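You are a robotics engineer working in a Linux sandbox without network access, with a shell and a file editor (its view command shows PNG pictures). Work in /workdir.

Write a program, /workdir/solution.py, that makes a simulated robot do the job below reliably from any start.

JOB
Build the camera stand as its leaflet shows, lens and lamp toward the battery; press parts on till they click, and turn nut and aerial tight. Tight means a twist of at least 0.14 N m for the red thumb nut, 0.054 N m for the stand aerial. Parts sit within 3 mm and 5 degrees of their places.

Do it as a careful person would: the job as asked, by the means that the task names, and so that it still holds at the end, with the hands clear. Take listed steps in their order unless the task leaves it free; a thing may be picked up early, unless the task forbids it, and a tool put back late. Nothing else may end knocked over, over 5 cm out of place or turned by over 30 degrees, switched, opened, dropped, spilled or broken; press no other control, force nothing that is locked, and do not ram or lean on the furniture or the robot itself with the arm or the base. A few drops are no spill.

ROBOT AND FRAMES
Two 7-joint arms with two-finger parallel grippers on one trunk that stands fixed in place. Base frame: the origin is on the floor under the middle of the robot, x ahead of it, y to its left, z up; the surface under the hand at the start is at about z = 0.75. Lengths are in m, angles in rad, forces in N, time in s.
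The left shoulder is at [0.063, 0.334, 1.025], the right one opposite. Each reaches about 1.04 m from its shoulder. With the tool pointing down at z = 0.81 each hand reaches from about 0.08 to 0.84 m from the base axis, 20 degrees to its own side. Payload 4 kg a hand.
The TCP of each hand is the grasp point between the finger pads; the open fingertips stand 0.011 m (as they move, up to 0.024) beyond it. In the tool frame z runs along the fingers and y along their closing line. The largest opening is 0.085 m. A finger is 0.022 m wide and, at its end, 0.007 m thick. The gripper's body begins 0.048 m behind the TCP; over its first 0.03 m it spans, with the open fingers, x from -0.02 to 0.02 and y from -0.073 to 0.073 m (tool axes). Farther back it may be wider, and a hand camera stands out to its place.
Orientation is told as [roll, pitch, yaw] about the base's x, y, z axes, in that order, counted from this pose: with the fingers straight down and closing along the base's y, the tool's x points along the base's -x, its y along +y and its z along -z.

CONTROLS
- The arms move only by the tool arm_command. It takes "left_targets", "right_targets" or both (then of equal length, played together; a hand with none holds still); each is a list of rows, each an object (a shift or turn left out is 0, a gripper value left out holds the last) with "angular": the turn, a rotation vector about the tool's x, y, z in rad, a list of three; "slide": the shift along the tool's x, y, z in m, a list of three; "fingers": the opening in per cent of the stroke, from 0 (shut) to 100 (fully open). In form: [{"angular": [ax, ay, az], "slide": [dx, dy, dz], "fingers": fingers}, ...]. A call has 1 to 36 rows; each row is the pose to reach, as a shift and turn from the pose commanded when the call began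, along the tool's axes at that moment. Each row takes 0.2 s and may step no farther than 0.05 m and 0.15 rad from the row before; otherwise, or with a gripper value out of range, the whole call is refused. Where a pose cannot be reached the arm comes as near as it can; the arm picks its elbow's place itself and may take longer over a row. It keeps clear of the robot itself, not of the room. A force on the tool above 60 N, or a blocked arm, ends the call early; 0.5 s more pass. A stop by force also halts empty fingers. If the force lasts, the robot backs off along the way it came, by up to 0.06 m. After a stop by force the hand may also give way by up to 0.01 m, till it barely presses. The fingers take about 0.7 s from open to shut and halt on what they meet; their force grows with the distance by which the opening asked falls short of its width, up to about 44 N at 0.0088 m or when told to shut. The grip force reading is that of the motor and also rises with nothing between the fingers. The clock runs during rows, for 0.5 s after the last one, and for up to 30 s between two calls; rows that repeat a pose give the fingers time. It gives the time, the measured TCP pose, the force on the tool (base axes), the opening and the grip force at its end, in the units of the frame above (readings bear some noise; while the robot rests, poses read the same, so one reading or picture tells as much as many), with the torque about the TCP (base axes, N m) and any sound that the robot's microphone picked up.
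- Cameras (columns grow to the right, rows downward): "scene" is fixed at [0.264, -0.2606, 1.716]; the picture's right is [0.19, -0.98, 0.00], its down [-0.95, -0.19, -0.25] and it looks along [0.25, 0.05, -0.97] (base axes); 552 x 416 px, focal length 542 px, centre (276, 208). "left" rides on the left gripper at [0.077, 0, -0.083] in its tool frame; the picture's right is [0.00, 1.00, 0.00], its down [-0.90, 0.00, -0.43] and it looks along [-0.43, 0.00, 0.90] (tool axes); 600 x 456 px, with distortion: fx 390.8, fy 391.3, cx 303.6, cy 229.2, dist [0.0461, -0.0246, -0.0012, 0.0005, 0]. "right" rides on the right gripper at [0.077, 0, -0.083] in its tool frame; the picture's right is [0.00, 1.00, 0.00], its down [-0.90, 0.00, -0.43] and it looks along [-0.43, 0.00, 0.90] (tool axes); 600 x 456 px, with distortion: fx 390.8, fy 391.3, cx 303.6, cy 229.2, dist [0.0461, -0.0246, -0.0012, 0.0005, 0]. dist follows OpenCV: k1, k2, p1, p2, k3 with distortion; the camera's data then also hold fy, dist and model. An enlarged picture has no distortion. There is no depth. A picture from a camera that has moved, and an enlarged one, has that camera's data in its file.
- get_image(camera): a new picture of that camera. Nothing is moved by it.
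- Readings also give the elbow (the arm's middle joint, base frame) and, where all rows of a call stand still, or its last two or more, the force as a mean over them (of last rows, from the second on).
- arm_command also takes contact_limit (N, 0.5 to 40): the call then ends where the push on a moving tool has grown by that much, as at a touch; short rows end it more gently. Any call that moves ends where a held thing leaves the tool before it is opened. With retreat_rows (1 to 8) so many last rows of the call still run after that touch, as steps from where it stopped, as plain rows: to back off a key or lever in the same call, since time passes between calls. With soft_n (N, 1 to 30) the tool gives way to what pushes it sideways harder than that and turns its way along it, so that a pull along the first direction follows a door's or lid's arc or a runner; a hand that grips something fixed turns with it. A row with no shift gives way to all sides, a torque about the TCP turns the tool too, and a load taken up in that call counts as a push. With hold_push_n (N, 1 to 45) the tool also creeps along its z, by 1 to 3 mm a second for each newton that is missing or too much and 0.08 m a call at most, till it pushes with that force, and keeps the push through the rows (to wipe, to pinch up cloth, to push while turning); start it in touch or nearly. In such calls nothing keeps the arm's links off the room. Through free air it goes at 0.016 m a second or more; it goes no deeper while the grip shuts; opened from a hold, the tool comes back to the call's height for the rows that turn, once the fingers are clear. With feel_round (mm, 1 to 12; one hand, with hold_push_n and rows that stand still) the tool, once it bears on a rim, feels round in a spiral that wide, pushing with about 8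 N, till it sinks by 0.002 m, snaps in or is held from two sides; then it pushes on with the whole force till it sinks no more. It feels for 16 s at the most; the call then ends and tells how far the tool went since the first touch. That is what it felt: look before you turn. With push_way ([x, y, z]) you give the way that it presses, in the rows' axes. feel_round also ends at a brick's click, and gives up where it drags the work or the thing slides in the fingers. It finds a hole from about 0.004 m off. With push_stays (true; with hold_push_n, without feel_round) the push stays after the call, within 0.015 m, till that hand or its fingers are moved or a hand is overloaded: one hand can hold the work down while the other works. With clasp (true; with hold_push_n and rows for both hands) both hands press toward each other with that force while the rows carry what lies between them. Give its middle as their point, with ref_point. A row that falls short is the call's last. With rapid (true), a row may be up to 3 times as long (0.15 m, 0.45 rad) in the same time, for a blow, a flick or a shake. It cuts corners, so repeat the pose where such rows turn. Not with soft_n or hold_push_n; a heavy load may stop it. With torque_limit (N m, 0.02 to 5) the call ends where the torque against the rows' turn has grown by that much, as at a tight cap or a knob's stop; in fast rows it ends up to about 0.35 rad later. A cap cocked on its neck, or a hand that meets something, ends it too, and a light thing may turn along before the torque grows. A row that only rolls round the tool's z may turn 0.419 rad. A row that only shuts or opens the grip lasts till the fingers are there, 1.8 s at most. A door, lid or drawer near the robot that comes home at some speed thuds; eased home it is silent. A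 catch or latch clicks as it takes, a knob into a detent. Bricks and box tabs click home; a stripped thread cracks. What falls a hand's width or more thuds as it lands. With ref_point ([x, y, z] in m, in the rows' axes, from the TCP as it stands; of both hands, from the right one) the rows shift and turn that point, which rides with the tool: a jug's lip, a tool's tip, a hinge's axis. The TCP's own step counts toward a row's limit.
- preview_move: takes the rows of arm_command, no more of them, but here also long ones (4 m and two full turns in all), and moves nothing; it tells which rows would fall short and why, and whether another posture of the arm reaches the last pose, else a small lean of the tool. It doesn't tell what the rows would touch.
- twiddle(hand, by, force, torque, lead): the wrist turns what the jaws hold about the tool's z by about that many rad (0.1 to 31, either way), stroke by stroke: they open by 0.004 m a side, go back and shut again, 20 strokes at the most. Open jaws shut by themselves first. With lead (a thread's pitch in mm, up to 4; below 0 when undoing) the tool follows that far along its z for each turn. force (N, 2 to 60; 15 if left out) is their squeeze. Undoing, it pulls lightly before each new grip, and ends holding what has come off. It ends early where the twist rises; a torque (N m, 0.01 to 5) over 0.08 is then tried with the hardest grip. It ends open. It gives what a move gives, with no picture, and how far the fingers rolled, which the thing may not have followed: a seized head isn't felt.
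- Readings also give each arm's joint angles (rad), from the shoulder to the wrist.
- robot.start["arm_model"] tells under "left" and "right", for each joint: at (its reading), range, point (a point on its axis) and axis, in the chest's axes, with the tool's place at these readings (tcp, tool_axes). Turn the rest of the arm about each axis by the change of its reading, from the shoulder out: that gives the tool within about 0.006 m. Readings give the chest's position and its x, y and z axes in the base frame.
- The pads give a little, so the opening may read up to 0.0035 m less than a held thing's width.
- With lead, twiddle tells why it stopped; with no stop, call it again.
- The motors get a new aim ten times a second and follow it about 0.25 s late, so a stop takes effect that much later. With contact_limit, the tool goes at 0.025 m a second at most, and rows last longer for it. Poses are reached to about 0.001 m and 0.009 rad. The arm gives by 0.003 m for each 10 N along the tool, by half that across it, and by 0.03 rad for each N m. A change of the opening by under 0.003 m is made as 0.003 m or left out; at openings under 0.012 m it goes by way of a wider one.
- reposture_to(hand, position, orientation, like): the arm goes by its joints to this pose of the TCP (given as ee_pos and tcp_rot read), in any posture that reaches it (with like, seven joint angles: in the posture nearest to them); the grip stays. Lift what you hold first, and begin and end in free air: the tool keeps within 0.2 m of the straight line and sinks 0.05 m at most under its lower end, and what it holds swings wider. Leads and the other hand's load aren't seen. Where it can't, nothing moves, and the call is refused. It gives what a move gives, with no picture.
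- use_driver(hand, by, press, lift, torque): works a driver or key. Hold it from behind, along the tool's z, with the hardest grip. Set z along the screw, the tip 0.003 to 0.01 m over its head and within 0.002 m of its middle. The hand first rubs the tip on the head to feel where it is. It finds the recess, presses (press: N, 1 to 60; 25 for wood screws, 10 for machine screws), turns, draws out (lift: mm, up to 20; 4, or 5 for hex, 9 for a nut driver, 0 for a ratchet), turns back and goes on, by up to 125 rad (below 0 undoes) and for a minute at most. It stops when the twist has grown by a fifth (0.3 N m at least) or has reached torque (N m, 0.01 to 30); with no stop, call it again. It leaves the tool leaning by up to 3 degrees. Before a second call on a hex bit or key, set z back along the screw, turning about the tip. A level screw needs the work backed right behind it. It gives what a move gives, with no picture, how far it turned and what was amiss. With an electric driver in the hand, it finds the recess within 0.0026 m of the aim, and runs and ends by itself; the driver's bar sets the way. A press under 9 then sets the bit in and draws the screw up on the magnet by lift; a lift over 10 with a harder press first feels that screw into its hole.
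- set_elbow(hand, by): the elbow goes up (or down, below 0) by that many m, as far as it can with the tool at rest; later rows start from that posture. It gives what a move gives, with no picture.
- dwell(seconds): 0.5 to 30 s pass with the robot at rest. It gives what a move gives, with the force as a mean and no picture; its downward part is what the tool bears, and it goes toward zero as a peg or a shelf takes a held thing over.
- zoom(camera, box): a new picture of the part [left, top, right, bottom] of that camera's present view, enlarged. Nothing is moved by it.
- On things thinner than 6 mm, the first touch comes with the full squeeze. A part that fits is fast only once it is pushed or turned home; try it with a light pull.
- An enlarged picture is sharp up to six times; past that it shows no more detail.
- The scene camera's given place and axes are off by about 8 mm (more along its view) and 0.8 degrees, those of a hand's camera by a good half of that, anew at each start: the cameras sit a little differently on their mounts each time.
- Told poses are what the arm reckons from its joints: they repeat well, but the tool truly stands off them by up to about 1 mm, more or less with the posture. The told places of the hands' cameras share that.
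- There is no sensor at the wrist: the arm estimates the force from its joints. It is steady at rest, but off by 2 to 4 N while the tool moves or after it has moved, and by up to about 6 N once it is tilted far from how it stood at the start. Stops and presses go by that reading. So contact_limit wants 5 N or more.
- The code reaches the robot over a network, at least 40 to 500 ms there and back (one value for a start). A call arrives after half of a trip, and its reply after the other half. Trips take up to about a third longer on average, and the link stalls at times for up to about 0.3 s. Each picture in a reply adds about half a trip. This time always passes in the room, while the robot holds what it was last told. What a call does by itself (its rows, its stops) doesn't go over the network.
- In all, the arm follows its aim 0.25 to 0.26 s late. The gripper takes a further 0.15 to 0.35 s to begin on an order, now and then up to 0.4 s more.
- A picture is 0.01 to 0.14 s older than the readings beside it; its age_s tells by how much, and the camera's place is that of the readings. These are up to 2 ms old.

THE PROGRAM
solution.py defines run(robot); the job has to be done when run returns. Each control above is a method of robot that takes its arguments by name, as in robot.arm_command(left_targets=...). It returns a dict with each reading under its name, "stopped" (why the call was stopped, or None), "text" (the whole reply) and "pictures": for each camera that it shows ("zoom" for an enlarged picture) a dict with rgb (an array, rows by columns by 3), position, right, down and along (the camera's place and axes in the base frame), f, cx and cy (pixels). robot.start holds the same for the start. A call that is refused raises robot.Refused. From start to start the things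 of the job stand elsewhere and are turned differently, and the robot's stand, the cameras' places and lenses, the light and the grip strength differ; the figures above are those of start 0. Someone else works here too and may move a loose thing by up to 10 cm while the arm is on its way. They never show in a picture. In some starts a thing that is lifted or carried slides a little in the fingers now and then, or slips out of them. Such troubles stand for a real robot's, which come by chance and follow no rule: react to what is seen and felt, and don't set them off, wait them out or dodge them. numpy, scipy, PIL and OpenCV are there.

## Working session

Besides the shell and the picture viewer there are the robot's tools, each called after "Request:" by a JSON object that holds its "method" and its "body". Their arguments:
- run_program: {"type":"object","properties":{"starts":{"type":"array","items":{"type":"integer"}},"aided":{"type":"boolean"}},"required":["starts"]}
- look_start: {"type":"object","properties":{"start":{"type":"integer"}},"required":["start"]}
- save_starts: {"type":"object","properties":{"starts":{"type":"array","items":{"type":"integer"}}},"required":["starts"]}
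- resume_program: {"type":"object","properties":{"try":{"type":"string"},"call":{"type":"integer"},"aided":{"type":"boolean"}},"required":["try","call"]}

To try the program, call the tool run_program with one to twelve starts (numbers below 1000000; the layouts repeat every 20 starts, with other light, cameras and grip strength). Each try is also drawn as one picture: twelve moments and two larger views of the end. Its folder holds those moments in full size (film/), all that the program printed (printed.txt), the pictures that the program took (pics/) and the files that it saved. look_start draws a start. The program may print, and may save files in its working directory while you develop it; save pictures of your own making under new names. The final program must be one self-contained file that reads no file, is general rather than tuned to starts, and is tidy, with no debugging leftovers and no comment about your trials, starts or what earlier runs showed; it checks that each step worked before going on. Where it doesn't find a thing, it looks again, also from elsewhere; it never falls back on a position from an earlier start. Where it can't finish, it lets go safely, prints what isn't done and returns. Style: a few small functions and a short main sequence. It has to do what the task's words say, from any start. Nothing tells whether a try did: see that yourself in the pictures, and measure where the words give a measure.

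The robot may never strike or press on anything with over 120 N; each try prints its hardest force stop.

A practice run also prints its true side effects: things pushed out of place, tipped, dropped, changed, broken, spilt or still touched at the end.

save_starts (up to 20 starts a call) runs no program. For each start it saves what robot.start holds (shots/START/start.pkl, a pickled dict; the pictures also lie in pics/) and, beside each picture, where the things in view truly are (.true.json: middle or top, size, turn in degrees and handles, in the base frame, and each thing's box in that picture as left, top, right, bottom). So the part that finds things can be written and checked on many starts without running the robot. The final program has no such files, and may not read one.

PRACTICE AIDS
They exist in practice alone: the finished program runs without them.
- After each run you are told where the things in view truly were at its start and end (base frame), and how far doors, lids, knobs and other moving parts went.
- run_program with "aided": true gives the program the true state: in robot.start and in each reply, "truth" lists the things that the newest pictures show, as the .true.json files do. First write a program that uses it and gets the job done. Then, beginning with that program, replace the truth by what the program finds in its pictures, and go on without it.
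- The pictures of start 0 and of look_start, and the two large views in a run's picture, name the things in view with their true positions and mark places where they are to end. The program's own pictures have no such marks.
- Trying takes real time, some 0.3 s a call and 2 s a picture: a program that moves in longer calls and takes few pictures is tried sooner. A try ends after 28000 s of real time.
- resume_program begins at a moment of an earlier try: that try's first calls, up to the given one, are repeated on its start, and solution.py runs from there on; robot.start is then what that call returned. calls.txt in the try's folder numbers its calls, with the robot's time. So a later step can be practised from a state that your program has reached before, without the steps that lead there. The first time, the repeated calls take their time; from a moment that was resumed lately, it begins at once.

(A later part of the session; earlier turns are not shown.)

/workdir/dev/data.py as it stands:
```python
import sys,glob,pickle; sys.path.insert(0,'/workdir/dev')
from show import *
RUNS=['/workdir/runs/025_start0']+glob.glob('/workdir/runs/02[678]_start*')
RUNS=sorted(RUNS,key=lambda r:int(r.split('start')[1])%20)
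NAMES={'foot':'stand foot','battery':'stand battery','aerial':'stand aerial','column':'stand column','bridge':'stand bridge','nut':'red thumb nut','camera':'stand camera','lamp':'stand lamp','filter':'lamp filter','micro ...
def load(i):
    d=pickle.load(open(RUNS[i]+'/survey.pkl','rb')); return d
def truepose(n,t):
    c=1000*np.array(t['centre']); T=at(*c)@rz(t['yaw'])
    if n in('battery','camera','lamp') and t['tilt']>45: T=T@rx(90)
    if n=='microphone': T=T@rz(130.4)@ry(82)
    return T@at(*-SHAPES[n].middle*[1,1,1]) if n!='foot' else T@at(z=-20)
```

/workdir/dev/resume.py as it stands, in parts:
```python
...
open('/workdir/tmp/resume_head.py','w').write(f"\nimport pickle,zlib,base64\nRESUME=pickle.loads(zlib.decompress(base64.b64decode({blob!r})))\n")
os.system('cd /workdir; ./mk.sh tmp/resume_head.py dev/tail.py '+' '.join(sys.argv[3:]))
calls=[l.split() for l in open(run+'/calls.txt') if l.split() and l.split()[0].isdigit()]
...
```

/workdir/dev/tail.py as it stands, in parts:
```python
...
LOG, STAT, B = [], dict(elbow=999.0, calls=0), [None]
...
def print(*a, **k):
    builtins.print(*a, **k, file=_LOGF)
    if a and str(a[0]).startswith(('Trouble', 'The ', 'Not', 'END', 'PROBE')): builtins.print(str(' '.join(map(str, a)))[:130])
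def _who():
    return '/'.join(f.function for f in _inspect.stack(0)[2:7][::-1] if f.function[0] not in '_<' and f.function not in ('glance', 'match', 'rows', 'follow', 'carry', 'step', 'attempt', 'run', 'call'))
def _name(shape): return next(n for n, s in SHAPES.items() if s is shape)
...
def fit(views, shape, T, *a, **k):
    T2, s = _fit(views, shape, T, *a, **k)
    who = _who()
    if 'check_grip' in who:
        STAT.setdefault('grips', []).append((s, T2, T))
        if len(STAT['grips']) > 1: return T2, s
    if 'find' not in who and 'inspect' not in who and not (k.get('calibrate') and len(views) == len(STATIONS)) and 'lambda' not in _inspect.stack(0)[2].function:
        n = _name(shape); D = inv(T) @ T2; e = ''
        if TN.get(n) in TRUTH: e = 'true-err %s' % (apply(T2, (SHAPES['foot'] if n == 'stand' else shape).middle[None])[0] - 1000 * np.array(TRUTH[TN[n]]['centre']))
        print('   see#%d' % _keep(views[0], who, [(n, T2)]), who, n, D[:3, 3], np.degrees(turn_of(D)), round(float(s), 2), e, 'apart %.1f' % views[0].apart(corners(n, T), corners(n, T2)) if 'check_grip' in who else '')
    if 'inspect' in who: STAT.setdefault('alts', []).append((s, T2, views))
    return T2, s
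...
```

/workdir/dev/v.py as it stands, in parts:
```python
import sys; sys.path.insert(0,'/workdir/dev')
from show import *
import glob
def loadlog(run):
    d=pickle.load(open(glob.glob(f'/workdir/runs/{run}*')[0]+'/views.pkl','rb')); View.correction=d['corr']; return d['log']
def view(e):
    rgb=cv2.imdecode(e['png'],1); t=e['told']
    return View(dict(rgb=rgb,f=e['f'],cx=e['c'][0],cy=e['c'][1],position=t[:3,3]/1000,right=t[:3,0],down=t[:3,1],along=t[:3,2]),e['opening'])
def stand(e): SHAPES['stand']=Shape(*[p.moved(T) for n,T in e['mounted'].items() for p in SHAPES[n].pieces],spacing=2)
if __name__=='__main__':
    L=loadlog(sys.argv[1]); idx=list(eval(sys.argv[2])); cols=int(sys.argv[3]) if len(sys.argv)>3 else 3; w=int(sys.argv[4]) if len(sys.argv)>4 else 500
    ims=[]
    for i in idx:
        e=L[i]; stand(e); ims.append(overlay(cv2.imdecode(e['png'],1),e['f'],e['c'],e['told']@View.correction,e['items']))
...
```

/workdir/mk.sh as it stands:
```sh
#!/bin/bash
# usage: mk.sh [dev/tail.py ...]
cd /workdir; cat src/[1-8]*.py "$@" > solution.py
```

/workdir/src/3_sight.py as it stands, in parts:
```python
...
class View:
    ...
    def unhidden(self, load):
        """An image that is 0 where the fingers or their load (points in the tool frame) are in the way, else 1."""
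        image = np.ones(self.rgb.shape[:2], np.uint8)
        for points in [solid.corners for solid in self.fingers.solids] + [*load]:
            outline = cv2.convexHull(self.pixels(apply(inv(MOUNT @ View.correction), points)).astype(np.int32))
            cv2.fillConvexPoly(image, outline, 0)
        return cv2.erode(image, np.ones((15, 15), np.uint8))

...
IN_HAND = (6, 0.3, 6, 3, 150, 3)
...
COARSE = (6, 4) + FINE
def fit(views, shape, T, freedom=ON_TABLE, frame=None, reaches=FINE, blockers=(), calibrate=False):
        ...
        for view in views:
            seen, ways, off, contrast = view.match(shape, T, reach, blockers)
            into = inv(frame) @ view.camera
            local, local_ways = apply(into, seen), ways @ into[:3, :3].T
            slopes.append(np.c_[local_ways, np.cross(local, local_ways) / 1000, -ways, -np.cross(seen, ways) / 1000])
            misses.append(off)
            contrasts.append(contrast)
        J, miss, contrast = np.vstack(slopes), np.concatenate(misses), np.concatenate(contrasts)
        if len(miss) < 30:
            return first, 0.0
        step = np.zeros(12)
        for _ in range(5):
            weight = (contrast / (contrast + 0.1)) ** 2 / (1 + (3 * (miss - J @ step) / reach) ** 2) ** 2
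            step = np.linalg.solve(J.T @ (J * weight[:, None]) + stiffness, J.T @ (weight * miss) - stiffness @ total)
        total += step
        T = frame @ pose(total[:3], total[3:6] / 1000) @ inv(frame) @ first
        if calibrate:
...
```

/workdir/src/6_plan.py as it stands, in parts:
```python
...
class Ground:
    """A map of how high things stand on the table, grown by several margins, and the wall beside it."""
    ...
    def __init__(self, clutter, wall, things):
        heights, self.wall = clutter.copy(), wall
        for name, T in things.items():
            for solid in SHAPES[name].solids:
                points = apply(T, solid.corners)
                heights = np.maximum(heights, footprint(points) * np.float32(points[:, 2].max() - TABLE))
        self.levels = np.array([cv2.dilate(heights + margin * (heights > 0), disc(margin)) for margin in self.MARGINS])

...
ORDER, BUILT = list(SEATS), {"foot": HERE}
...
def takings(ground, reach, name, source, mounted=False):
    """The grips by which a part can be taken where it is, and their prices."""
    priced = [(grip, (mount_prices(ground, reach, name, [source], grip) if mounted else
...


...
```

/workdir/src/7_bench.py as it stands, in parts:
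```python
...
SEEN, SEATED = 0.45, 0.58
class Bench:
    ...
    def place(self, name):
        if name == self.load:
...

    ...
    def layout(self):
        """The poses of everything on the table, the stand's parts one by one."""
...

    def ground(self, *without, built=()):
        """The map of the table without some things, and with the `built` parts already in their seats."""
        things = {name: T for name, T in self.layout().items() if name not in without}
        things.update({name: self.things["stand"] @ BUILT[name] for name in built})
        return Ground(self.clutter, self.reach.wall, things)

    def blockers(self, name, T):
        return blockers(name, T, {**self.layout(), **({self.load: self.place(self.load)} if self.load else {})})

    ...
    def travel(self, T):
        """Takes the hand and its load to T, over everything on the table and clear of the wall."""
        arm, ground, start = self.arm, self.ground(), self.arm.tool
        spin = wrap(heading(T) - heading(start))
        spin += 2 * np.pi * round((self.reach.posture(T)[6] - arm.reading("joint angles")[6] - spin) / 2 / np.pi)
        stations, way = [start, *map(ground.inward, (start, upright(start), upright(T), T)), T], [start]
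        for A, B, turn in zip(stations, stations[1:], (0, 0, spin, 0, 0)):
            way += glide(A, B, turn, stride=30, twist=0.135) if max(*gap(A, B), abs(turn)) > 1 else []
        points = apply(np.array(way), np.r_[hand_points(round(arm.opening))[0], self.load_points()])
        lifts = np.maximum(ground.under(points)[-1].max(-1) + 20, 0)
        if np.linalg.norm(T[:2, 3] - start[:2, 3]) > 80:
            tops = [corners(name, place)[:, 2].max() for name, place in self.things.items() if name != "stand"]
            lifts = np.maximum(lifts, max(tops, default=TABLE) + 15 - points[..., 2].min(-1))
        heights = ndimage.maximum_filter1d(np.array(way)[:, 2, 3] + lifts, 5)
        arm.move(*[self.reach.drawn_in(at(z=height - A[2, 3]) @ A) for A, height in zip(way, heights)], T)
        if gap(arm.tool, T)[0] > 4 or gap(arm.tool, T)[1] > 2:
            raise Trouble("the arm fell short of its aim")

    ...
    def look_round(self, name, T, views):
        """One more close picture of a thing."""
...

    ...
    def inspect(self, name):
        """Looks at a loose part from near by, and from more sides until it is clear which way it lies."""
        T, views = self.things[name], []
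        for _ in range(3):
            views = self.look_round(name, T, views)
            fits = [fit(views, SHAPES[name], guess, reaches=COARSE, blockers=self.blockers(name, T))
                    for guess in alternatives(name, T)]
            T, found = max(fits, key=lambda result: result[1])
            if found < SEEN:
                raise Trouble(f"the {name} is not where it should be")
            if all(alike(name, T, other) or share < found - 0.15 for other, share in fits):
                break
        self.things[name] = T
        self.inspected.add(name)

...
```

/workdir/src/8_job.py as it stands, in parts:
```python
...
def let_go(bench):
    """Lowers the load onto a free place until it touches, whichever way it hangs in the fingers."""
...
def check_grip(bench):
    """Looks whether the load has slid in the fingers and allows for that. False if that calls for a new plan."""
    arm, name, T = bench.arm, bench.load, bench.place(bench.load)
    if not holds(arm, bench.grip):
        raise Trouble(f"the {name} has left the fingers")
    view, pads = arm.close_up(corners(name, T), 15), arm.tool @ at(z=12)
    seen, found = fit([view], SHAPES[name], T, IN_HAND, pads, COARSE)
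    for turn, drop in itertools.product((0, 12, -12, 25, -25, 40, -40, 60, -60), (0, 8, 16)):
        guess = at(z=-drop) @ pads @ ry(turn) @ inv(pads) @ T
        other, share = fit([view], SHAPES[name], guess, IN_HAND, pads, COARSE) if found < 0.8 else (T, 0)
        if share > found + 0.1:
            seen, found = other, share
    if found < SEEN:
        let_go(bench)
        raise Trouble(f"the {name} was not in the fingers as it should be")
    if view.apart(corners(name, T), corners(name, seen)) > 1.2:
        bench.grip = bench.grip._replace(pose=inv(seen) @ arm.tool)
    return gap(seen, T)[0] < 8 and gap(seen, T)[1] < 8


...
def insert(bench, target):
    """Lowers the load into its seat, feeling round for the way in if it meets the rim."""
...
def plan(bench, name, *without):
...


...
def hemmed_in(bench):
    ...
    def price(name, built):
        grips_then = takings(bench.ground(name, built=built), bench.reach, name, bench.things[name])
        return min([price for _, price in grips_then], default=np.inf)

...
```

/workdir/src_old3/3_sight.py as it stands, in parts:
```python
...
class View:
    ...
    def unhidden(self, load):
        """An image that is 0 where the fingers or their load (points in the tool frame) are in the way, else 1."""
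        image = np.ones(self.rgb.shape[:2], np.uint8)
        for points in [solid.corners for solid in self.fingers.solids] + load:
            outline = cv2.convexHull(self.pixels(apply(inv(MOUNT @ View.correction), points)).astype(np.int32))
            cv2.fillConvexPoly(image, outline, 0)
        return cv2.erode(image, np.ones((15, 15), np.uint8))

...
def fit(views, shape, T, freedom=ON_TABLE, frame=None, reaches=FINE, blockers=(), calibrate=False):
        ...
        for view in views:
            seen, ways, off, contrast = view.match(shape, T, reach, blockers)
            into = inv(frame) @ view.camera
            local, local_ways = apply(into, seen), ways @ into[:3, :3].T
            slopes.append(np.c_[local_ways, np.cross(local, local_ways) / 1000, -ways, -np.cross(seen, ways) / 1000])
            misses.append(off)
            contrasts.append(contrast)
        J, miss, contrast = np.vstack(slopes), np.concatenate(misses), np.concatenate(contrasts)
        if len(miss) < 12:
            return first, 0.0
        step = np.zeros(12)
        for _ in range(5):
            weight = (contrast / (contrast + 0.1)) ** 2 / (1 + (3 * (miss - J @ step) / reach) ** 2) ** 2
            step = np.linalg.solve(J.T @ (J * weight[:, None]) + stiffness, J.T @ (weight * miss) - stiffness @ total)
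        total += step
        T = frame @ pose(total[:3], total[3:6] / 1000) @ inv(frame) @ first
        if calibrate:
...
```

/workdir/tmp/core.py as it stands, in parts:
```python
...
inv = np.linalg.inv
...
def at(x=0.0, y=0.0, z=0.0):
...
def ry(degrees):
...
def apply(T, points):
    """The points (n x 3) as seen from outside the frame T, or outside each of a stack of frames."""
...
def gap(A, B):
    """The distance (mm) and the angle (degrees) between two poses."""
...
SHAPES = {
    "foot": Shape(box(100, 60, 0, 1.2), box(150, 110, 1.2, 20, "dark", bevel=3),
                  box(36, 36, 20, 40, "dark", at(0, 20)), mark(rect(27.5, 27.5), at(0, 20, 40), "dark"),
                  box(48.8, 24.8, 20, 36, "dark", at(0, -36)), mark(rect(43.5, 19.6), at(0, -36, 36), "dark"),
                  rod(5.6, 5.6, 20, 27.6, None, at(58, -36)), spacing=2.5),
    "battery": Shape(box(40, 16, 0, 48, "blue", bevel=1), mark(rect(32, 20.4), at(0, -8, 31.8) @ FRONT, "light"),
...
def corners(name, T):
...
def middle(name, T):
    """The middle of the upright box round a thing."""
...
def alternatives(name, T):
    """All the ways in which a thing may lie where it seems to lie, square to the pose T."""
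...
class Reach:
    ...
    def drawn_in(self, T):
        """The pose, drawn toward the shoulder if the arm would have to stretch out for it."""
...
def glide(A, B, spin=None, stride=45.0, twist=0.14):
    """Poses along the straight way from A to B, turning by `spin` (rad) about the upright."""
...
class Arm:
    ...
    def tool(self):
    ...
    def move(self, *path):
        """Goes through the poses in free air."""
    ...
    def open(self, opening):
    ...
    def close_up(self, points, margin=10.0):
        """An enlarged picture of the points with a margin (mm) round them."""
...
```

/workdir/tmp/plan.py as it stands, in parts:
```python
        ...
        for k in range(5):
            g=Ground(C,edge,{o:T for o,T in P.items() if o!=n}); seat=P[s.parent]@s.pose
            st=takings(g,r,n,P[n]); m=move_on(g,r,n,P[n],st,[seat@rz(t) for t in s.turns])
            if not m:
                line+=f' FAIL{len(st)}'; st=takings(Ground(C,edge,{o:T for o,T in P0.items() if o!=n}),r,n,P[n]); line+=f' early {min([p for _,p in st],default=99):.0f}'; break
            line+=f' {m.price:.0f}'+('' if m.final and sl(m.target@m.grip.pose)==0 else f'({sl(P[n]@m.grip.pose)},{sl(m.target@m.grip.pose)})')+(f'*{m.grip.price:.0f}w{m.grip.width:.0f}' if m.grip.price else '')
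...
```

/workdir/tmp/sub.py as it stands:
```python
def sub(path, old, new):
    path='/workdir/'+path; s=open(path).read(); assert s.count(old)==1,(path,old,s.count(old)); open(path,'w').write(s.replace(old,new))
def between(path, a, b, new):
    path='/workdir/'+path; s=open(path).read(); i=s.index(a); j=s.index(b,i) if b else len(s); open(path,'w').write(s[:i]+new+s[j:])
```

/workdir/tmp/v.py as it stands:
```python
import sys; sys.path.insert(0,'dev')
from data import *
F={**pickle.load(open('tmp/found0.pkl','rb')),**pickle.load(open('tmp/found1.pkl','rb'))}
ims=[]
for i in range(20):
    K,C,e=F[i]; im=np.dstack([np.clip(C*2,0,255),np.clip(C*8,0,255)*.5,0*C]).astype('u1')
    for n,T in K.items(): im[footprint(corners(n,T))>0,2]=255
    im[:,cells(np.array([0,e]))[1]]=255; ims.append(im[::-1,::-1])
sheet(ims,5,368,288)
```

```bash
cd /workdir; cat > dev/l.sh <<'E'
#!/bin/bash
# usage: l.sh RUN [width] : compact log
sed -e 's/commanded pose now.*line,.\{0,3\}//' -e 's/check_grip\/check_grip/cg/' -e 's/true-err/e/' -e 's/fasten\///' -e 's/push_till_click\///' -e "s/{'hold_push_n': \([0-9]*\)}/\1N/" -e 's/  */ /g' -e 's/\[ /[/g' -e 's/ \]/]/g' /workdir/runs/$1*/log.txt | cut -c1-${2:-170}
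E
chmod +x dev/l.sh; dev/l.sh 040_start1 | awk '/== microphone/{f=1} f' | grep -v "push [0-9]*N.*w 0.0 $" ; dev/l.sh 040_start1 | grep -a "SLID\|^ *!"
```

```text
== microphone t1048 move price 27.3 grip 59/77 *6 slant 0 0 [626.4 -23.5 754.4] -> [595.2 -286.4 754.4]
 see#76 take/sight microphone [0. 0.1 0.2] [0.2 -0. -0.] 0.76 e [-0.8 0.3 0.7] 
 see#77 put_down/cg microphone [-0.5 -0.7 1.] [-0.3 0. -2.2] 0.85 e [-0.6 0.8 0.1] apart 1.2
 t1073 put_down/feel z 0.0 F [-0.4 -0.3 1.4] w 60.0 row 11: touch 
-- mark 25 t1076.6 real 1031
== microphone t1076 MOUNT price 15.0 grip 21/39 *0 slant 47 -35 [595.2 -286.4 754.4] -> [557.2 -607.9 899.]
 see#78 take/sight microphone [-0. 0. -0.3] [-0.1 -0. 0.] 0.84 e [0.3 0.4 0.7] 
 see#79 insert foot [-0. 0. -0.] [-0. 0. 0.] 0.0 e [-0.3 -0.7 0.] 
 see#80 insert camera [2.3 0.7 0.] [0. 0. -2.8] 0.92 e [-0.7 -0. 0.] 
 see#81 insert/cg microphone [0.8 -0.5 -0.] [-0.1 -0.3 -0.] 0.83 e [-0.5 -0.3 0.1] apart 0.7
 t1115 insert/feel [-1.1 0.2 -0.] F [0. -1.5 3.5] w 20.4 row 13: touch 
-- mark 26 t1115.0 real 1067
 see#82 press/sight foot [-0. 0.2 0.] [0. 0. -0.] 0.89 e [-0.4 -0.7 0.] 
 see#83 press/sight microphone [-0. 1.3 0.] [-0. 0. 0.5] 0.82 e [-0.6 -0.2 -0.7] 
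 t1131 press/feel [556.1 -606.1 982.9] F [0.1 -0.4 2.4] w 0.0 row 7: touch 
 t1139 press/push 22N [554.7 -608.9 979.8] F [3.2 -7. 21.2] w 0.0 snap
 see#84 straighten/sight foot [-0.6 -0.7 0.] [-0. 0. -0.1] 0.7 e [0.2 -1.3 0.] 
 see#85 straighten/sight camera [-0.2 -0.5 0.] [-0. -0. 0.7] 0.82 e [0.1 -0.8 0.] 
 see#86 straighten/sight foot [0.1 0. 0.] [-0. 0. -0.] 0.68 e [0.2 -1.2 0.] 
 see#87 straighten/sight lamp [0.4 1. -0.] [0. 0. 0.7] 0.84 e [0.3 -0.4 -0.1] 
The camera stand is built.
END t 1161.2 elbow 187 calls 287 pics 88 real 1112
 foot [0. 0. 0.] -0.0 battery [0. 0. 0.] -0.0 aerial [0.2 -0.2 0.] -0.0 column [-0.3 -0.3 0.] -0.0 bridge [0.5 0.1 -0.] -2.2 nut [0.3 0.1 0.] -0.0 camera [0.2 1. 0.] -2.4
TRUE battery [0.4 -0.2 1.] 1.0 0
TRUE aerial [-0.2 -0.2 0.6] 66.0 0
TRUE column [-0.5 0.1 0.5] 1.0 0
TRUE bridge [-0.5 0.1 0.7] -1.0 0
TRUE nut [-0.5 0.1 0.] 28.0 0
TRUE camera [-0.5 0.5 0.] -2.0 0
TRUE lamp [-0.4 -0.5 0.1] -1.0 0
TRUE filter [-0.2 -0.3 0.5] -1.0 0
TRUE microphone [0.1 0.1 -0.3] -11.0 0
 SLID [-0.8 0. 3.6] [-0. 8.3 0.] found 0.6 0.67 False
 SLID [-3.5 -0.6 3.5] [0. -16.6 0.] found 0.63 0.98 False
 SLID [-0. -0.1 1.8] [-0. 0. -0.] found 0.97 0.97 True
 SLID [2.9 -0.2 7.6] [-0. 9.8 -0.] found 0.54 0.58 False
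 SLID [0.3 0.1 -0.4] [-0. -6.3 0.] found 0.47 0.98 True
```

```bash
cd /workdir && dev/l.sh 040_start3 | grep -a -B3 "Trouble\|^The " | grep -av "^--$" | head -70
```

```text
 t213 push 2N [-0.2 -0.1 0.4] F [0.3 2.6 1.8] w 39.9 
-- mark 5 t216.8 real 183
 inspect#23 aerial 1 [0.31, 0.21, 0.05, 0.0] [4.5 1.2] up [-0. -0. 1.]
Trouble: the aerial is not where it should be.
 see#64 take/sight camera [-0.8 0. 0.6] [0. 0. 0.] 0.99 e [0.8 0.6 -0.5] 
 t842 travel/move z 75.3 F [-1. -0.6 -0.3] w 24.8 row 4: the held thing left the tool; the commanded pose i 
 !travel put_down [449.4 -405.4 821.5] [333. 95.1] q [13.6 9.3 6.7 15. -0.1 13.9 -23.3] model [-2.9 9. -0. 14. -1.4 14.4 -1.8]
Trouble: the arm was stopped (stopped in row 4 (right hand): the held thing left the tool; the commanded pose is now the measured one).
 t1032 press/push 40N [500.7 -165.2 932.7] F [-3.2 4. 42.2] w 0.0 
 t1035 press/push 45N [500.7 -165. 932.7] F [-3.1 4.4 46.9] w 0.0 
 t1037 press/push 2N [501.5 -167.5 935.4] F [-1.4 2.4 1.9] w 0.0 
The camera does not click on this shoe, so the bridge has to be turned round.
 t1292 take/unscrew/twiddle {'torque': 0.7} [503.1 -227. 899.5] F [-0.8 1.6 0.7] w 40.3 -12.008 
 t1314 take/unscrew/twiddle {'torque': 0.7} [503.4 -227.6 903.9] F [0. -0.4 -1.1] w 24.8 -4.014 it has come off its thread and is still held 
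 !travel set_aside/put_down [620.1 -259.8 812.2] [10.9 0.2] q [2.8 8.3 2.9 13.7 -2.6 9.8 -20.3] model [1.3 8.3 -0. 13.8 0. 9.3 -22.3]
Trouble: the arm fell short of its aim.
-- mark 24 t1379.1 real 1346
== nut t1379 move price 0.0 grip 26/44 *0 slant 0 0 [491.9 -270.9 1052.9] -> [620. -260. 750.]
 !travel set_aside/put_down [620.1 -259.8 812.2] [9.1 0.1] q [2.6 8.3 2.6 13.7 -2.3 9.7 -20.5] model [1.3 8.3 -0. 13.8 0. 9.3 -22.3]
Trouble: the arm fell short of its aim.
-- mark 26 t1446.1 real 1425
== nut t1446 move price 0.0 grip 26/44 *0 slant 0 0 [488.9 -262.7 1052.7] -> [620. -260. 750.]
 !travel set_aside/put_down [620.1 -259.8 812.2] [7.6 0.6] q [2.4 8.3 2.1 13.8 -1.9 9.5 -20.7] model [1.3 8.3 -0. 13.8 0. 9.3 -22.3]
Trouble: the arm fell short of its aim.
== nut t1513 move price 0.0 grip 26/44 *0 slant 0 0 [488. -281.1 1053.3] -> [620. -300. 750.]
 see#130 put_down/cg nut [3.4 0.1 3.6] [-0. -4.1 0.] 0.34 e [4.5 2.3 -39.8] apart 5.3
 t1540 check_grip/let_go/feel z -4.3 F [-0.8 -0.2 2.] w 21.3 row 7: touch 
Trouble: the nut was not in the fingers as it should be.
 see#191 take/sight microphone [-0.1 -0.6 -0.6] [-0.2 -0. 0.] 0.83 e [-0.9 0. 0.6] 
 t2242 travel/move z 161.2 F [0.8 0.6 -1.3] w 8.0 row 12: the held thing left the tool; the commanded pose 
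 !travel put_down [399.3 -80.1 806.5] [150.1 163.7] q [4. 5.5 -2.6 15.1 1.5 10.9 -2.4] model [11.8 7.5 8. 19.1 -7.4 8.1 -23.7]
Trouble: the arm was stopped (stopped in row 12 (right hand): the held thing left the tool; the commanded pose is now the measured one).
 see#213 straighten/sight camera [-0.5 -0.3 -0.] [0. 0. -0.] 0.99 e [-0.1 0.1 0.] 
 see#214 straighten/sight foot [-0.1 -0. 0.] [0. -0. 0.] 0.91 e [0.6 0.5 0.] 
 see#215 straighten/sight lamp [0.7 -1. -0.] [0. -0. 0.2] 0.93 e [0. -0.2 -0.2] 
The camera stand is built.
```

```bash
cd /workdir && dev/l.sh 040_start3 | awk '/^The camera does not/{f=1} /== camera.*MOUNT/{if(f)exit} f' | grep -av "^-- mark\|foot \[" | cut -c1-165; dev/l.sh 040_start1 | grep -a -B2 "SLID" | grep -a "see#.*cg" | cut -c1-140
```

```text
The camera does not click on this shoe, so the bridge has to be turned round.
== camera t1039 move price 0.3 grip 42/60 *0 slant 0 0 [501.7 -168. 865.] -> [620. -256.5 750.]
 see#87 take/sight camera [0.2 -0.2 -0.] [-0. -0. 0.2] 0.84 e [-0. 1.8 1.] 
 see#88 put_down/cg camera [-0.2 -0.8 -1.5] [0.1 -0.1 -0.1] 0.84 e [-0.5 -0.1 -0.3] apart 0.8
 t1064 put_down/feel z 1.7 F [-0.7 0.4 2.2] w 42.0 row 9: touch 
== nut t1067 move price 0.9 grip 26/44 *0 slant 0 0 [502.9 -226.8 865.] -> [620. -260. 750.]
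 see#90 take/sight nut [0.7 0. 0.] [-0. 0. 2.5] 0.8 e [-0.2 0.5 0.] 
 t1157 take/unscrew/twiddle {'torque': 0.7} [503.2 -227.6 895.2] F [-1.3 -0.8 -0.4] w 40.9 -12.008 
 t1219 take/unscrew/twiddle {'torque': 0.7} [503.4 -227.2 898.4] F [-1. 2.5 -0.7] w 40.3 -12.008 
 t1292 take/unscrew/twiddle {'torque': 0.7} [503.1 -227. 899.5] F [-0.8 1.6 0.7] w 40.3 -12.008 
 t1314 take/unscrew/twiddle {'torque': 0.7} [503.4 -227.6 903.9] F [0. -0.4 -1.1] w 24.8 -4.014 it has come off its thread and is still held 
 !travel set_aside/put_down [620.1 -259.8 812.2] [10.9 0.2] q [2.8 8.3 2.9 13.7 -2.6 9.8 -20.3] model [1.3 8.3 -0. 13.8 0. 9.3 -22.3]
Trouble: the arm fell short of its aim.
 t1331 take_stock z 45.8 F [-4.7 1.4 18.9] w 24.8 
 see#91 take_stock/survey/check_seat bridge [-0. 0.1 0.6] [-0. 0.2 -0.2] 0.81 e [0.1 0.1 -0.] 
 see#92 take_stock/survey/check_seat camera [-2.9 2.4 -1.] [3.3 0.6 0.5] 0.28 e [-111.8 -28.4 114.3] 
 see#93 take_stock/survey/check_seat lamp [2.2 3. -2.3] [7.1 -0.8 -0.] 0.28 e [-91.7 29.1 122.4] 
 survey t1379 # [94] wall -642.5 missing [] moved {} off {'microphone': 5}
== nut t1379 move price 0.0 grip 26/44 *0 slant 0 0 [491.9 -270.9 1052.9] -> [620. -260. 750.]
 !travel set_aside/put_down [620.1 -259.8 812.2] [9.1 0.1] q [2.6 8.3 2.6 13.7 -2.3 9.7 -20.5] model [1.3 8.3 -0. 13.8 0. 9.3 -22.3]
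Trouble: the arm fell short of its aim.
 t1396 take_stock z 44.0 F [-3.2 0.2 16.5] w 24.8 
 see#104 take_stock/survey/check_seat bridge [-0. 0.1 -0.] [-0.1 0.3 -0.2] 0.7 e [-0.1 -0.1 -0.] 
 see#105 take_stock/survey/check_seat camera [-2.6 1.9 -1.8] [1.3 1.2 -0.4] 0.26 e [-113.5 -27.1 113.7] 
 see#106 take_stock/survey/check_seat lamp [1.4 -4. 1.8] [-1.5 -1.7 -0.3] 0.22 e [-88.6 27.8 127.4] 
 survey t1446 # [107] wall -642.5 missing [] moved {} off {'microphone': 5}
== nut t1446 move price 0.0 grip 26/44 *0 slant 0 0 [488.9 -262.7 1052.7] -> [620. -260. 750.]
 !travel set_aside/put_down [620.1 -259.8 812.2] [7.6 0.6] q [2.4 8.3 2.1 13.8 -1.9 9.5 -20.7] model [1.3 8.3 -0. 13.8 0. 9.3 -22.3]
Trouble: the arm fell short of its aim.
 t1464 take_stock z 42.0 F [-1.6 0.1 11.] w 24.8 
 see#117 take_stock/survey/check_seat bridge [0.2 -0. -0.4] [-0.1 0.3 -0.2] 0.72 e [-0. 0.2 -0.5] 
 see#118 take_stock/survey/check_seat camera [-3. 1.9 0.2] [3.3 -1. 0.6] 0.27 e [-113.7 -28.2 115.2] 
 see#119 take_stock/survey/check_seat lamp [2.8 3.6 -2.3] [4.3 -0.1 -2.4] 0.22 e [-93.7 29.6 122.4] 
 survey t1513 # [120] wall -640.0 missing [] moved {} off {'microphone': 5}
== nut t1513 move price 0.0 grip 26/44 *0 slant 0 0 [488. -281.1 1053.3] -> [620. -300. 750.]
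 see#130 put_down/cg nut [3.4 0.1 3.6] [-0. -4.1 0.] 0.34 e [4.5 2.3 -39.8] apart 5.3
 t1540 check_grip/let_go/feel z -4.3 F [-0.8 -0.2 2.] w 21.3 row 7: touch 
Trouble: the nut was not in the fingers as it should be.
 t1545 take_stock [600.4 -380.3 837.9] F [-0.8 1.7 -0.2] w 44.1 
 see#131 take_stock/survey/check_seat bridge [0.2 -0. -0.1] [-0.2 -0. -0.1] 0.89 e [-0.1 0.3 -0.5] 
 see#132 take_stock/survey/check_seat nut [-0.2 2. 1.3] [0.4 -0.5 1.2] 0.29 e [-97.4 168.6 111.3] 
 see#133 take_stock/survey/check_seat camera [-3.1 1. -8.4] [2.9 -0.6 -0.6] 0.38 e [-112.8 -28. 106.5] 
 see#134 take_stock/survey/check_seat lamp [2.8 2.9 -3.4] [4.7 -1.1 -0.7] 0.24 e [-92.9 29.5 121.1] 
 survey t1595 # [135] wall -642.5 missing [] moved {} off {'microphone': 5}
== bridge t1595 MOUNT price 1.8 grip 30/48 *0 slant 0 0 [502.9 -227.9 855.1] -> [502.6 -227.8 855.]
 see#146 take/sight bridge [0.1 -0.2 0.] [0. -0. -0.2] 0.81 e [0.7 0.4 -0.5] 
 see#148 insert column [0. 0. -0.] [-0. 0. -0.] 0.0 e [-0.1 0.5 -0.5] 
 see#149 insert/cg bridge [0.2 -0.7 0.4] [-0. -0.3 0.1] 0.87 e [-0.1 1.1 0.1] apart 1.0
 t1641 insert/feel [-0.2 -0.1 0.5] F [-0.9 1.8 1.3] w 30.1 row 18: touch 
 see#151 sight bridge [0.3 -0.8 -0.] [-0. 0. -0.] 0.83 e [-0.4 -0. -0.7] 
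 inspect#152 nut 1 [0.68, 0.63, 0.41, 0.38] [17.6 179.5] up [-1. 0. 0.]
 inspect#153 nut 2 [0.69, 0.48, 0.39, 0.34] [17.3 179.9] up [-1. 0. -0.]
== nut t1664 move price 12.9 grip 26/44 *0 slant 0 0 [596.3 -392.7 762.8] -> [640. -527. 762.8]
 see#154 take/sight nut [-0. 0.7 -0.1] [-0.3 -0. 0.] 0.81 e [0.9 1.1 0.8] 
 see#155 put_down/cg nut [-3.4 0.1 7.2] [-0. -14.8 -0.] 0.52 e [0. 7.8 14.5] apart 5.6
 SLID [-1.2 -0.3 10.6] [0. 0.9 -0.] found 0.52 0.94 False
== nut t1692 move price 12.9 grip 26/44 *0 slant 0 -1 [639.7 -528.3 787.8] -> [640. -527. 762.8]
 see#156 put_down/cg nut [0.5 0.1 -0.3] [-0. -0.5 0.] 0.97 e [0.3 -0.7 -0.9] apart 0.2
 t1704 put_down/feel z -0.9 F [-0.9 0.2 1.3] w 24.8 row 11: touch 
== nut t1707 move price 6.9 grip 26/44 *0 slant 55 -35 [640. -527. 762.8] -> [600. -460. 750.]
 see#157 take/sight nut [0. -0.4 1.4] [-0.6 0. 0.] 0.9 e [0.3 1.4 0.8] 
 see#158 put_down/cg nut [4.8 -0.4 -2.2] [-0. -0.8 -0.] 0.87 e [-1.2 -2.3 -1.4] apart 1.2
 t1748 put_down/feel z 0.8 F [0.3 0.2 0.6] w 24.8 row 10: touch 
== nut t1751 MOUNT price 0.9 grip 26/44 *0 slant 0 0 [600. -460. 750.] -> [503.3 -227.7 865.]
 see#159 take/sight nut [1.1 -0.2 0.] [0. -0. 2.7] 0.95 e [0.3 1.2 0.] 
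 see#161 insert column [-0.1 -0.2 0.] [-0. 0. -4.] 0.97 e [-0.4 0.6 -0.5] 
 see#162 insert/cg nut [-0.1 -0.5 1.2] [-0. -0.9 0.] 0.95 e [-0.5 0.9 1.] apart 0.9
 t1775 insert/feel [0. 0.8 6.4] F [0.6 0.4 0.7] w 24.8 row 9: touch 
 t1842 screw/twiddle {'torque': 0.35} [0.3 1.1 3.4] F [-0.6 -0.1 0.] w 38.1 17.628 
 t1901 screw/twiddle {'torque': 0.35} [0. 0.7 1.6] F [-1.6 -0.7 -1.] w 38.1 12.566 
 t1954 screw/twiddle {'torque': 0.35} [-0.3 0.3 0.8] F [-0.2 0.7 -0.2] w 38.1 7.522 the twist at the wrist rose to the torque asked for 
 t1967 screw/twiddle {'torque': 0.35} [0.2 0.8 0.8] F [0.3 0.4 -0.6] w 38.1 0.035 the twist at the wrist rose to the torque asked for 
 see#164 sight nut [-0.7 0.3 0.] [0. -0. 8.5] 0.89 e [0.2 1.1 -0.] 
 inspect#165 camera 1 [0.92, 0.56, 0.4, 0.4] [0.6 0.6] up [0. 0. 1.]
 see#19 put_down/cg battery [0. -2.7 -2.5] [8.3 -0. -0.] 0.6 e [0.8 -1.5 0.1] apart 3.0
 see#20 put_down/cg battery [-0. 1.2 -0.2] [3.2 0. 0.] 0.63 e [0.2 0.8 -1.6] apart 1.0
 see#24 insert/cg battery [0.1 0. -1.8] [-0. 0. 0.] 0.97 e [0.4 -0. 0.7] apart 1.3
 see#60 put_down/cg lamp [0.2 -7.8 -2.] [-9.8 0. 0.] 0.54 e [0.4 2. -0.6] apart 7.6
 see#61 put_down/cg lamp [0.2 -0. 1.1] [0. 0. 0.] 0.47 e [0.2 2.9 1.8] apart 0.5
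```

```bash
cd /workdir && python3 dev/v.py 040_start3 "[23,130,155,192]" 4 400; cp tmp/a.png tmp/b.png; python3 dev/v.py 040_start1 "[19,20,60,61]" 4 400; python3 -c "
from PIL import Image
a,b=Image.open('/workdir/tmp/b.png'),Image.open('/workdir/tmp/a.png'); c=Image.new('RGB',(a.width,a.height*2)); c.paste(a,(0,0)); c.paste(b,(0,a.height)); c.save('/workdir/tmp/a.png')"; dev/l.sh 040_start3 | grep -a "aerial\|survey t\|== micro\|== camera" | cut -c1-170
```

```text
 see#3 take_stock/survey/check_seat aerial [-2.4 -1.8 5.6] [-1.3 2.6 -0.1] 0.18 e [-106.7 -261.9 21.9] 
 survey t82 # [5] wall -645.0 missing [] moved {} off {'microphone': 5, 'aerial': 4}
 inspect#23 aerial 1 [0.31, 0.21, 0.05, 0.0] [4.5 1.2] up [-0. -0. 1.]
Trouble: the aerial is not where it should be.
 see#24 take_stock/survey/check_seat aerial [-4.7 0.9 1.9] [1.9 3.6 0.1] 0.2 e [-106.4 -260.2 18.1] 
 survey t275 # [26] wall -642.5 missing [] moved {'aerial': array([4.1, 4.7])} off {'microphone': 4}
 inspect#36 aerial 1 [0.82, 0.21, 0.06, 0.0] [0.5 0.5] up [-0. 0. 1.]
== aerial t301 MOUNT price 0.8 grip 13/31 *0 slant 0 0 [555.4 -24.5 754.] -> [449. -287.6 770.]
 see#37 take/sight aerial [-1.1 0. 0.] [0. -0. -6.9] 0.75 e [0.3 1.5 0.3] 
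 see#39 insert/cg aerial [-0.2 -0.6 0.3] [0.3 0. 0.] 0.81 e [-1.1 0.4 0.6] apart 1.0
 see#41 sight aerial [-0.1 -0.2 0.] [-0. 0. 14.2] 0.85 e [-0.6 0.4 -0.7] 
== camera t791 move price 14.4 grip 42/60 *0 slant 0 0 [368.4 -223.5 772.] -> [360. -124. 772.]
== camera t822 move price 6.9 grip 42/60 *0 slant 55 -35 [360. -124. 772.] -> [443. -401.8 750.]
 survey t896 # [67] wall -645.0 missing [] moved {} off {'microphone': 4}
== camera t922 move price 10.1 grip 42/60 *0 slant -35 55 [455.8 -143.5 765.] -> [401.8 -83. 750.]
== camera t966 MOUNT price 0.4 grip 42/60 *0 slant 0 0 [401.8 -83. 750.] -> [500.8 -169.7 865.]
== camera t1039 move price 0.3 grip 42/60 *0 slant 0 0 [501.7 -168. 865.] -> [620. -256.5 750.]
 survey t1379 # [94] wall -642.5 missing [] moved {} off {'microphone': 5}
 survey t1446 # [107] wall -642.5 missing [] moved {} off {'microphone': 5}
 survey t1513 # [120] wall -640.0 missing [] moved {} off {'microphone': 5}
 survey t1595 # [135] wall -642.5 missing [] moved {} off {'microphone': 5}
== camera t1979 MOUNT price 0.3 grip 42/60 *0 slant 0 0 [622.6 -256.7 750.] -> [499.7 -170.1 865.]
== microphone t2219 move price 34.7 grip 59/77 *10 slant 0 0 [481.4 -51.5 754.4] -> [415.2 -106.4 754.4]
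 survey t2297 # [193] wall -640.0 missing [] moved {} off {'microphone': 4}
== microphone t2317 move price 21.0 grip 21/39 *0 slant -8 -8 [390.9 -25.8 754.4] -> [395.2 -106.4 754.4]
== microphone t2352 MOUNT price 15.0 grip 21/39 *0 slant 47 -35 [395.2 -106.4 754.4] -> [500.3 -169.2 899.]
 foot [0. 0. 0.] -0.0 battery [0. 0. 0.] -0.0 aerial [-0.1 -0.2 0.] -0.0 column [0.2 -0.2 -0.] -0.0 bridge [0.3 0. -0.1] -0.3 nut [-0.5 0.1 0.] -0.0 camera [0.1 0.4 0.] -
TRUE aerial [-0.2 1. 0.6] 65.0 0
```

View /workdir/tmp/a.png

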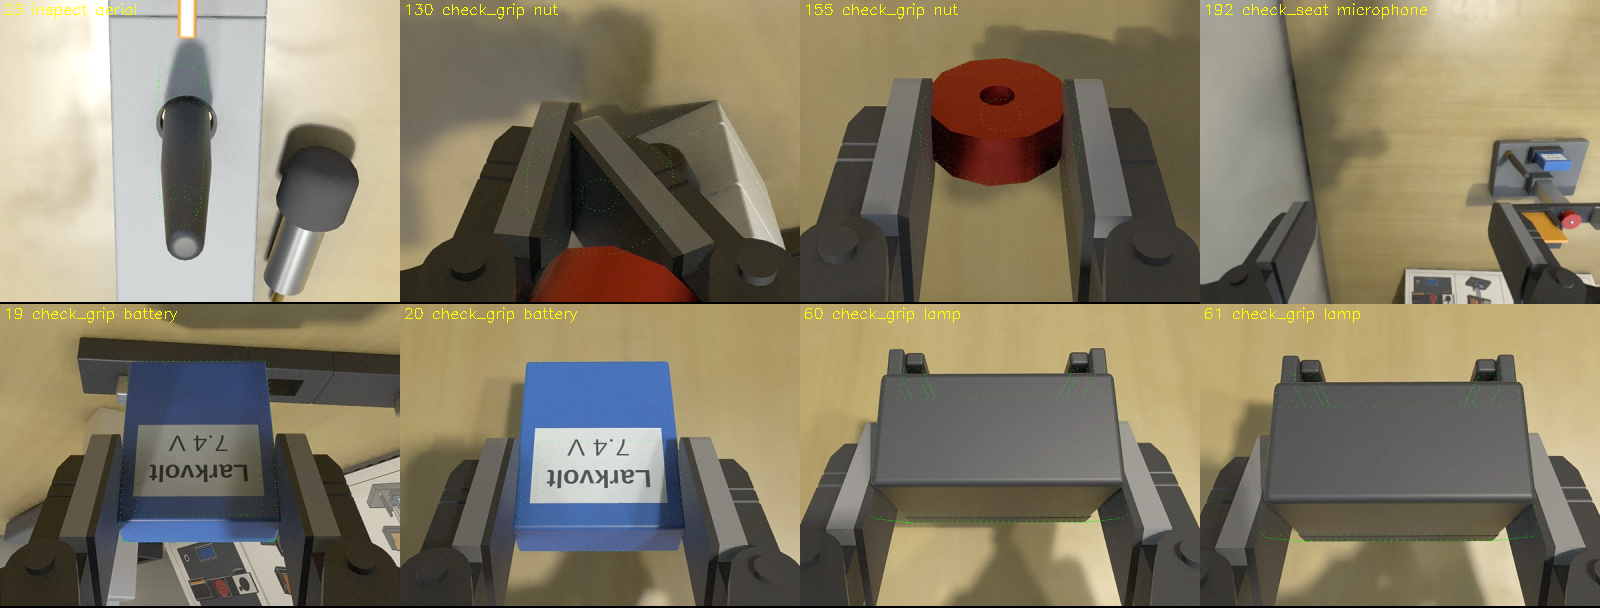

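```bash
cd /workdir && cat > tmp/ed.py <<'E'
from sub import *
open('/workdir/src/3_sight.py','w').write(open('/workdir/src_old3/3_sight.py').read().replace('len(miss) < 12','len(miss) < 30').replace('self.fingers.solids] + load:','self.fingers.solids] + [*load]:').rstrip('\n')+'''


def best_fit(views, shape, guesses, *arguments, **options):
    return max((fit(views, shape, guess, *arguments, **options) for guess in guesses), key=lambda result: result[1])


def held_pose(view, shape, T, pads):
    """The pose of a part that was at T between the pads and may have slid down or swung since, and the share found."""
    T, found = fit([view], shape, T, IN_HAND, pads, COARSE)
    for turns in ((0, 7, -7, 15, -15), (25, -25, 40, -40, 60, -60), (0, 7, -7, 15, -15)):
        if found < 0.8:
            guesses = [at(z=-drop) @ pads @ ry(turn) @ inv(pads) @ T for turn in turns for drop in (-4, 0, 4, 9, 15)]
            other, share = best_fit([view], shape, guesses, IN_HAND, pads, COARSE)
            T, found = (other, share) if share > found + 0.1 else (T, found)
    return T, found


''')
between('src/8_job.py','    view, pads = arm.close_up(corners(name, T), 15)','    if found < SEEN:\n        let_go','''    view = arm.close_up(corners(name, T), 15)
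    seen, found = held_pose(view, SHAPES[name], T, arm.tool @ at(z=12))
''')
sub('src/7_bench.py','''            views = self.look_round(name, T, views)
            fits = [fit(views, SHAPES[name], guess, reaches=COARSE, blockers=self.blockers(name, T))
                    for guess in alternatives(name, T)]
''','''            views, options = self.look_round(name, T, views), dict(reaches=COARSE, blockers=self.blockers(name, T))
            T = best_fit(views, SHAPES[name], [at(x, y) @ T for x in (0, -6, 6) for y in (0, -6, 6)], **options)[0]
            fits = [fit(views, SHAPES[name], guess, **options) for guess in alternatives(name, T)]
''')
sub('src/6_plan.py','for name, T in things.items():\n            for solid','for name, T in things:\n            for solid')
between('src/7_bench.py','    def ground(','    def blockers(','''    def ground(self, *without, built=()):
        """The map of the table without some things, and with the seats of the `built` parts already filled."""
        things = [(name, T) for name, T in self.layout().items() if name not in without]
        return Ground(self.clutter, self.reach.wall, things + [(name, self.place("foot") @ BUILT[name]) for name in built])

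''')
sub('src/8_job.py','takings(bench.ground(name, built=built),','takings(bench.ground(name, *built, built=built),')
sub('src/7_bench.py','''        arm.move(*[self.reach.drawn_in(at(z=height - A[2, 3]) @ A) for A, height in zip(way, heights)], T)
''','''        way = [self.reach.drawn_in(at(z=height - A[2, 3]) @ A) for A, height in zip(way, heights)]
        arm.move(*way, *glide(way[-1], T, stride=14))
''')
sub('tmp/plan.py',"{o:T for o,T in P.items() if o!=n}","[(o,T) for o,T in P.items() if o!=n]")
sub('tmp/plan.py',"{o:T for o,T in P0.items() if o!=n}","[(o,T) for o,T in P0.items() if o!=n]")
sub('dev/tail.py',"""    if 'check_grip' in who:
        STAT.setdefault('grips', []).append((s, T2, T))
        if len(STAT['grips']) > 1: return T2, s
""","""    if 'held_pose' in who or 'best_fit' in who:
        STAT.setdefault('grips', []).append((s, T2, T)); return T2, s
    return _log_fit(views, shape, T, T2, s, who, k)
_held = held_pose
def held_pose(view, shape, T, pads):
    T2, s = _held(view, shape, T, pads)
    return _log_fit([view], shape, T, T2, s, _who(), {})
def _log_fit(views, shape, T, T2, s, who, k):
""")
sub('dev/tail.py'," and 'lambda' not in _inspect.stack(0)[2].function"," and 'lambda' not in who")
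sub('dev/tail.py',"if f.function[0] not in '_<' and","if (f.function[0] not in '_<' or f.function == '<lambda>') and")
E
cd tmp && python3 ed.py; cd ..; tail -c 200 src/3_sight.py | cat -A | tail -4; cat > tmp/t7.py <<'E'
import sys,time; sys.path.insert(0,'/workdir/dev')
from v import *
np.set_printoptions(precision=1,suppress=True,linewidth=200)
TN = {'battery':'stand battery','aerial':'stand aerial','column':'stand column','bridge':'stand bridge','nut':'red thumb nut','camera':'stand camera','lamp':'stand lamp','filter':'lamp filter','microphone':'plug-in microphone'}
for r in ('040_start1','040_start3'):
    L=loadlog(r)
    for i,e in enumerate(L):
        if 'check_grip' in e['tag']:
            n,T=e['items'][0]; v=view(e); pads=v.tool@at(z=12); f0=fit([v],SHAPES[n],T,IN_HAND,pads,COARSE)[1]
            if f0<0.8:
                t=time.time(); T2,f=held_pose(v,SHAPES[n],T,pads)
                print(r[-1],i,n,'%.2f %.2f'%(f0,f),np.array(gap(T,T2)),apply(T2,SHAPES[n].middle[None])[0]-1000*np.array(e['truth'][TN[n]]['centre']),'%.1fs'%(time.time()-t))
L=loadlog('040_start3'); e=L[23]; v=view(e); T=e['things']['aerial']; lay={n:t for n,t in e['things'].items() if n!='stand'}
T2,f=best_fit([v],SHAPES['aerial'],[at(x,y)@T for x in (0,-6,6) for y in (0,-6,6)],reaches=COARSE,blockers=blockers('aerial',T,lay)); print(f,T[:3,3],T2[:3,3])
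E
python3 tmp/t7.py
```

```text
            T, found = (other, share) if share > found + 0.1 else (T, found)$
    return T, found$
$
$
1 19 battery 0.59 0.95 [ 5.  16.4] [-0.1  0.1 -0.4] 0.4s
1 20 battery 0.64 0.98 [ 6.2 19.8] [0.7 0.  0.5] 0.4s
1 60 lamp 0.54 0.99 [0.6 6.3] [ 0.5 -0.6 -0.2] 0.8s
1 61 lamp 0.49 0.98 [0.6 6.3] [0.  0.2 0.5] 0.7s
3 39 aerial 0.79 0.79 [0.5 0.3] [-1.2  0.8  1. ] 1.3s
3 130 nut 0.34 0.62 [21.2 40.5] [ 11.   14.1 -53.3] 1.1s
3 155 nut 0.57 0.97 [15.7 13.9] [-0.5  0.  -0.6] 0.4s
3 169 camera 0.77 0.77 [0.1 0.1] [-0.4  1.5  0.6] 1.9s
0.7962989 [559.1 -24.3 754. ] [554.8 -24.5 754. ]
```

```bash
cd /workdir && cat > tmp/ed.py <<'E'
from sub import *
sub('src/8_job.py','''    if found < SEEN:
        let_go(bench)''','''    near = max(gap(seen, T)) < 8
    if found < (SEEN if near else 0.7):
        let_go(bench)''')
sub('src/8_job.py','''    return gap(seen, T)[0] < 8 and gap(seen, T)[1] < 8
''','''    return near
''')
E
cd tmp && python3 ed.py; cd ..; ./mk.sh dev/tail.py; python3 -c "import solution"; awk 'length>120{print FILENAME": "FNR": "length}' src/*.py
```

```text
src/7_bench.py: 54: 123
```

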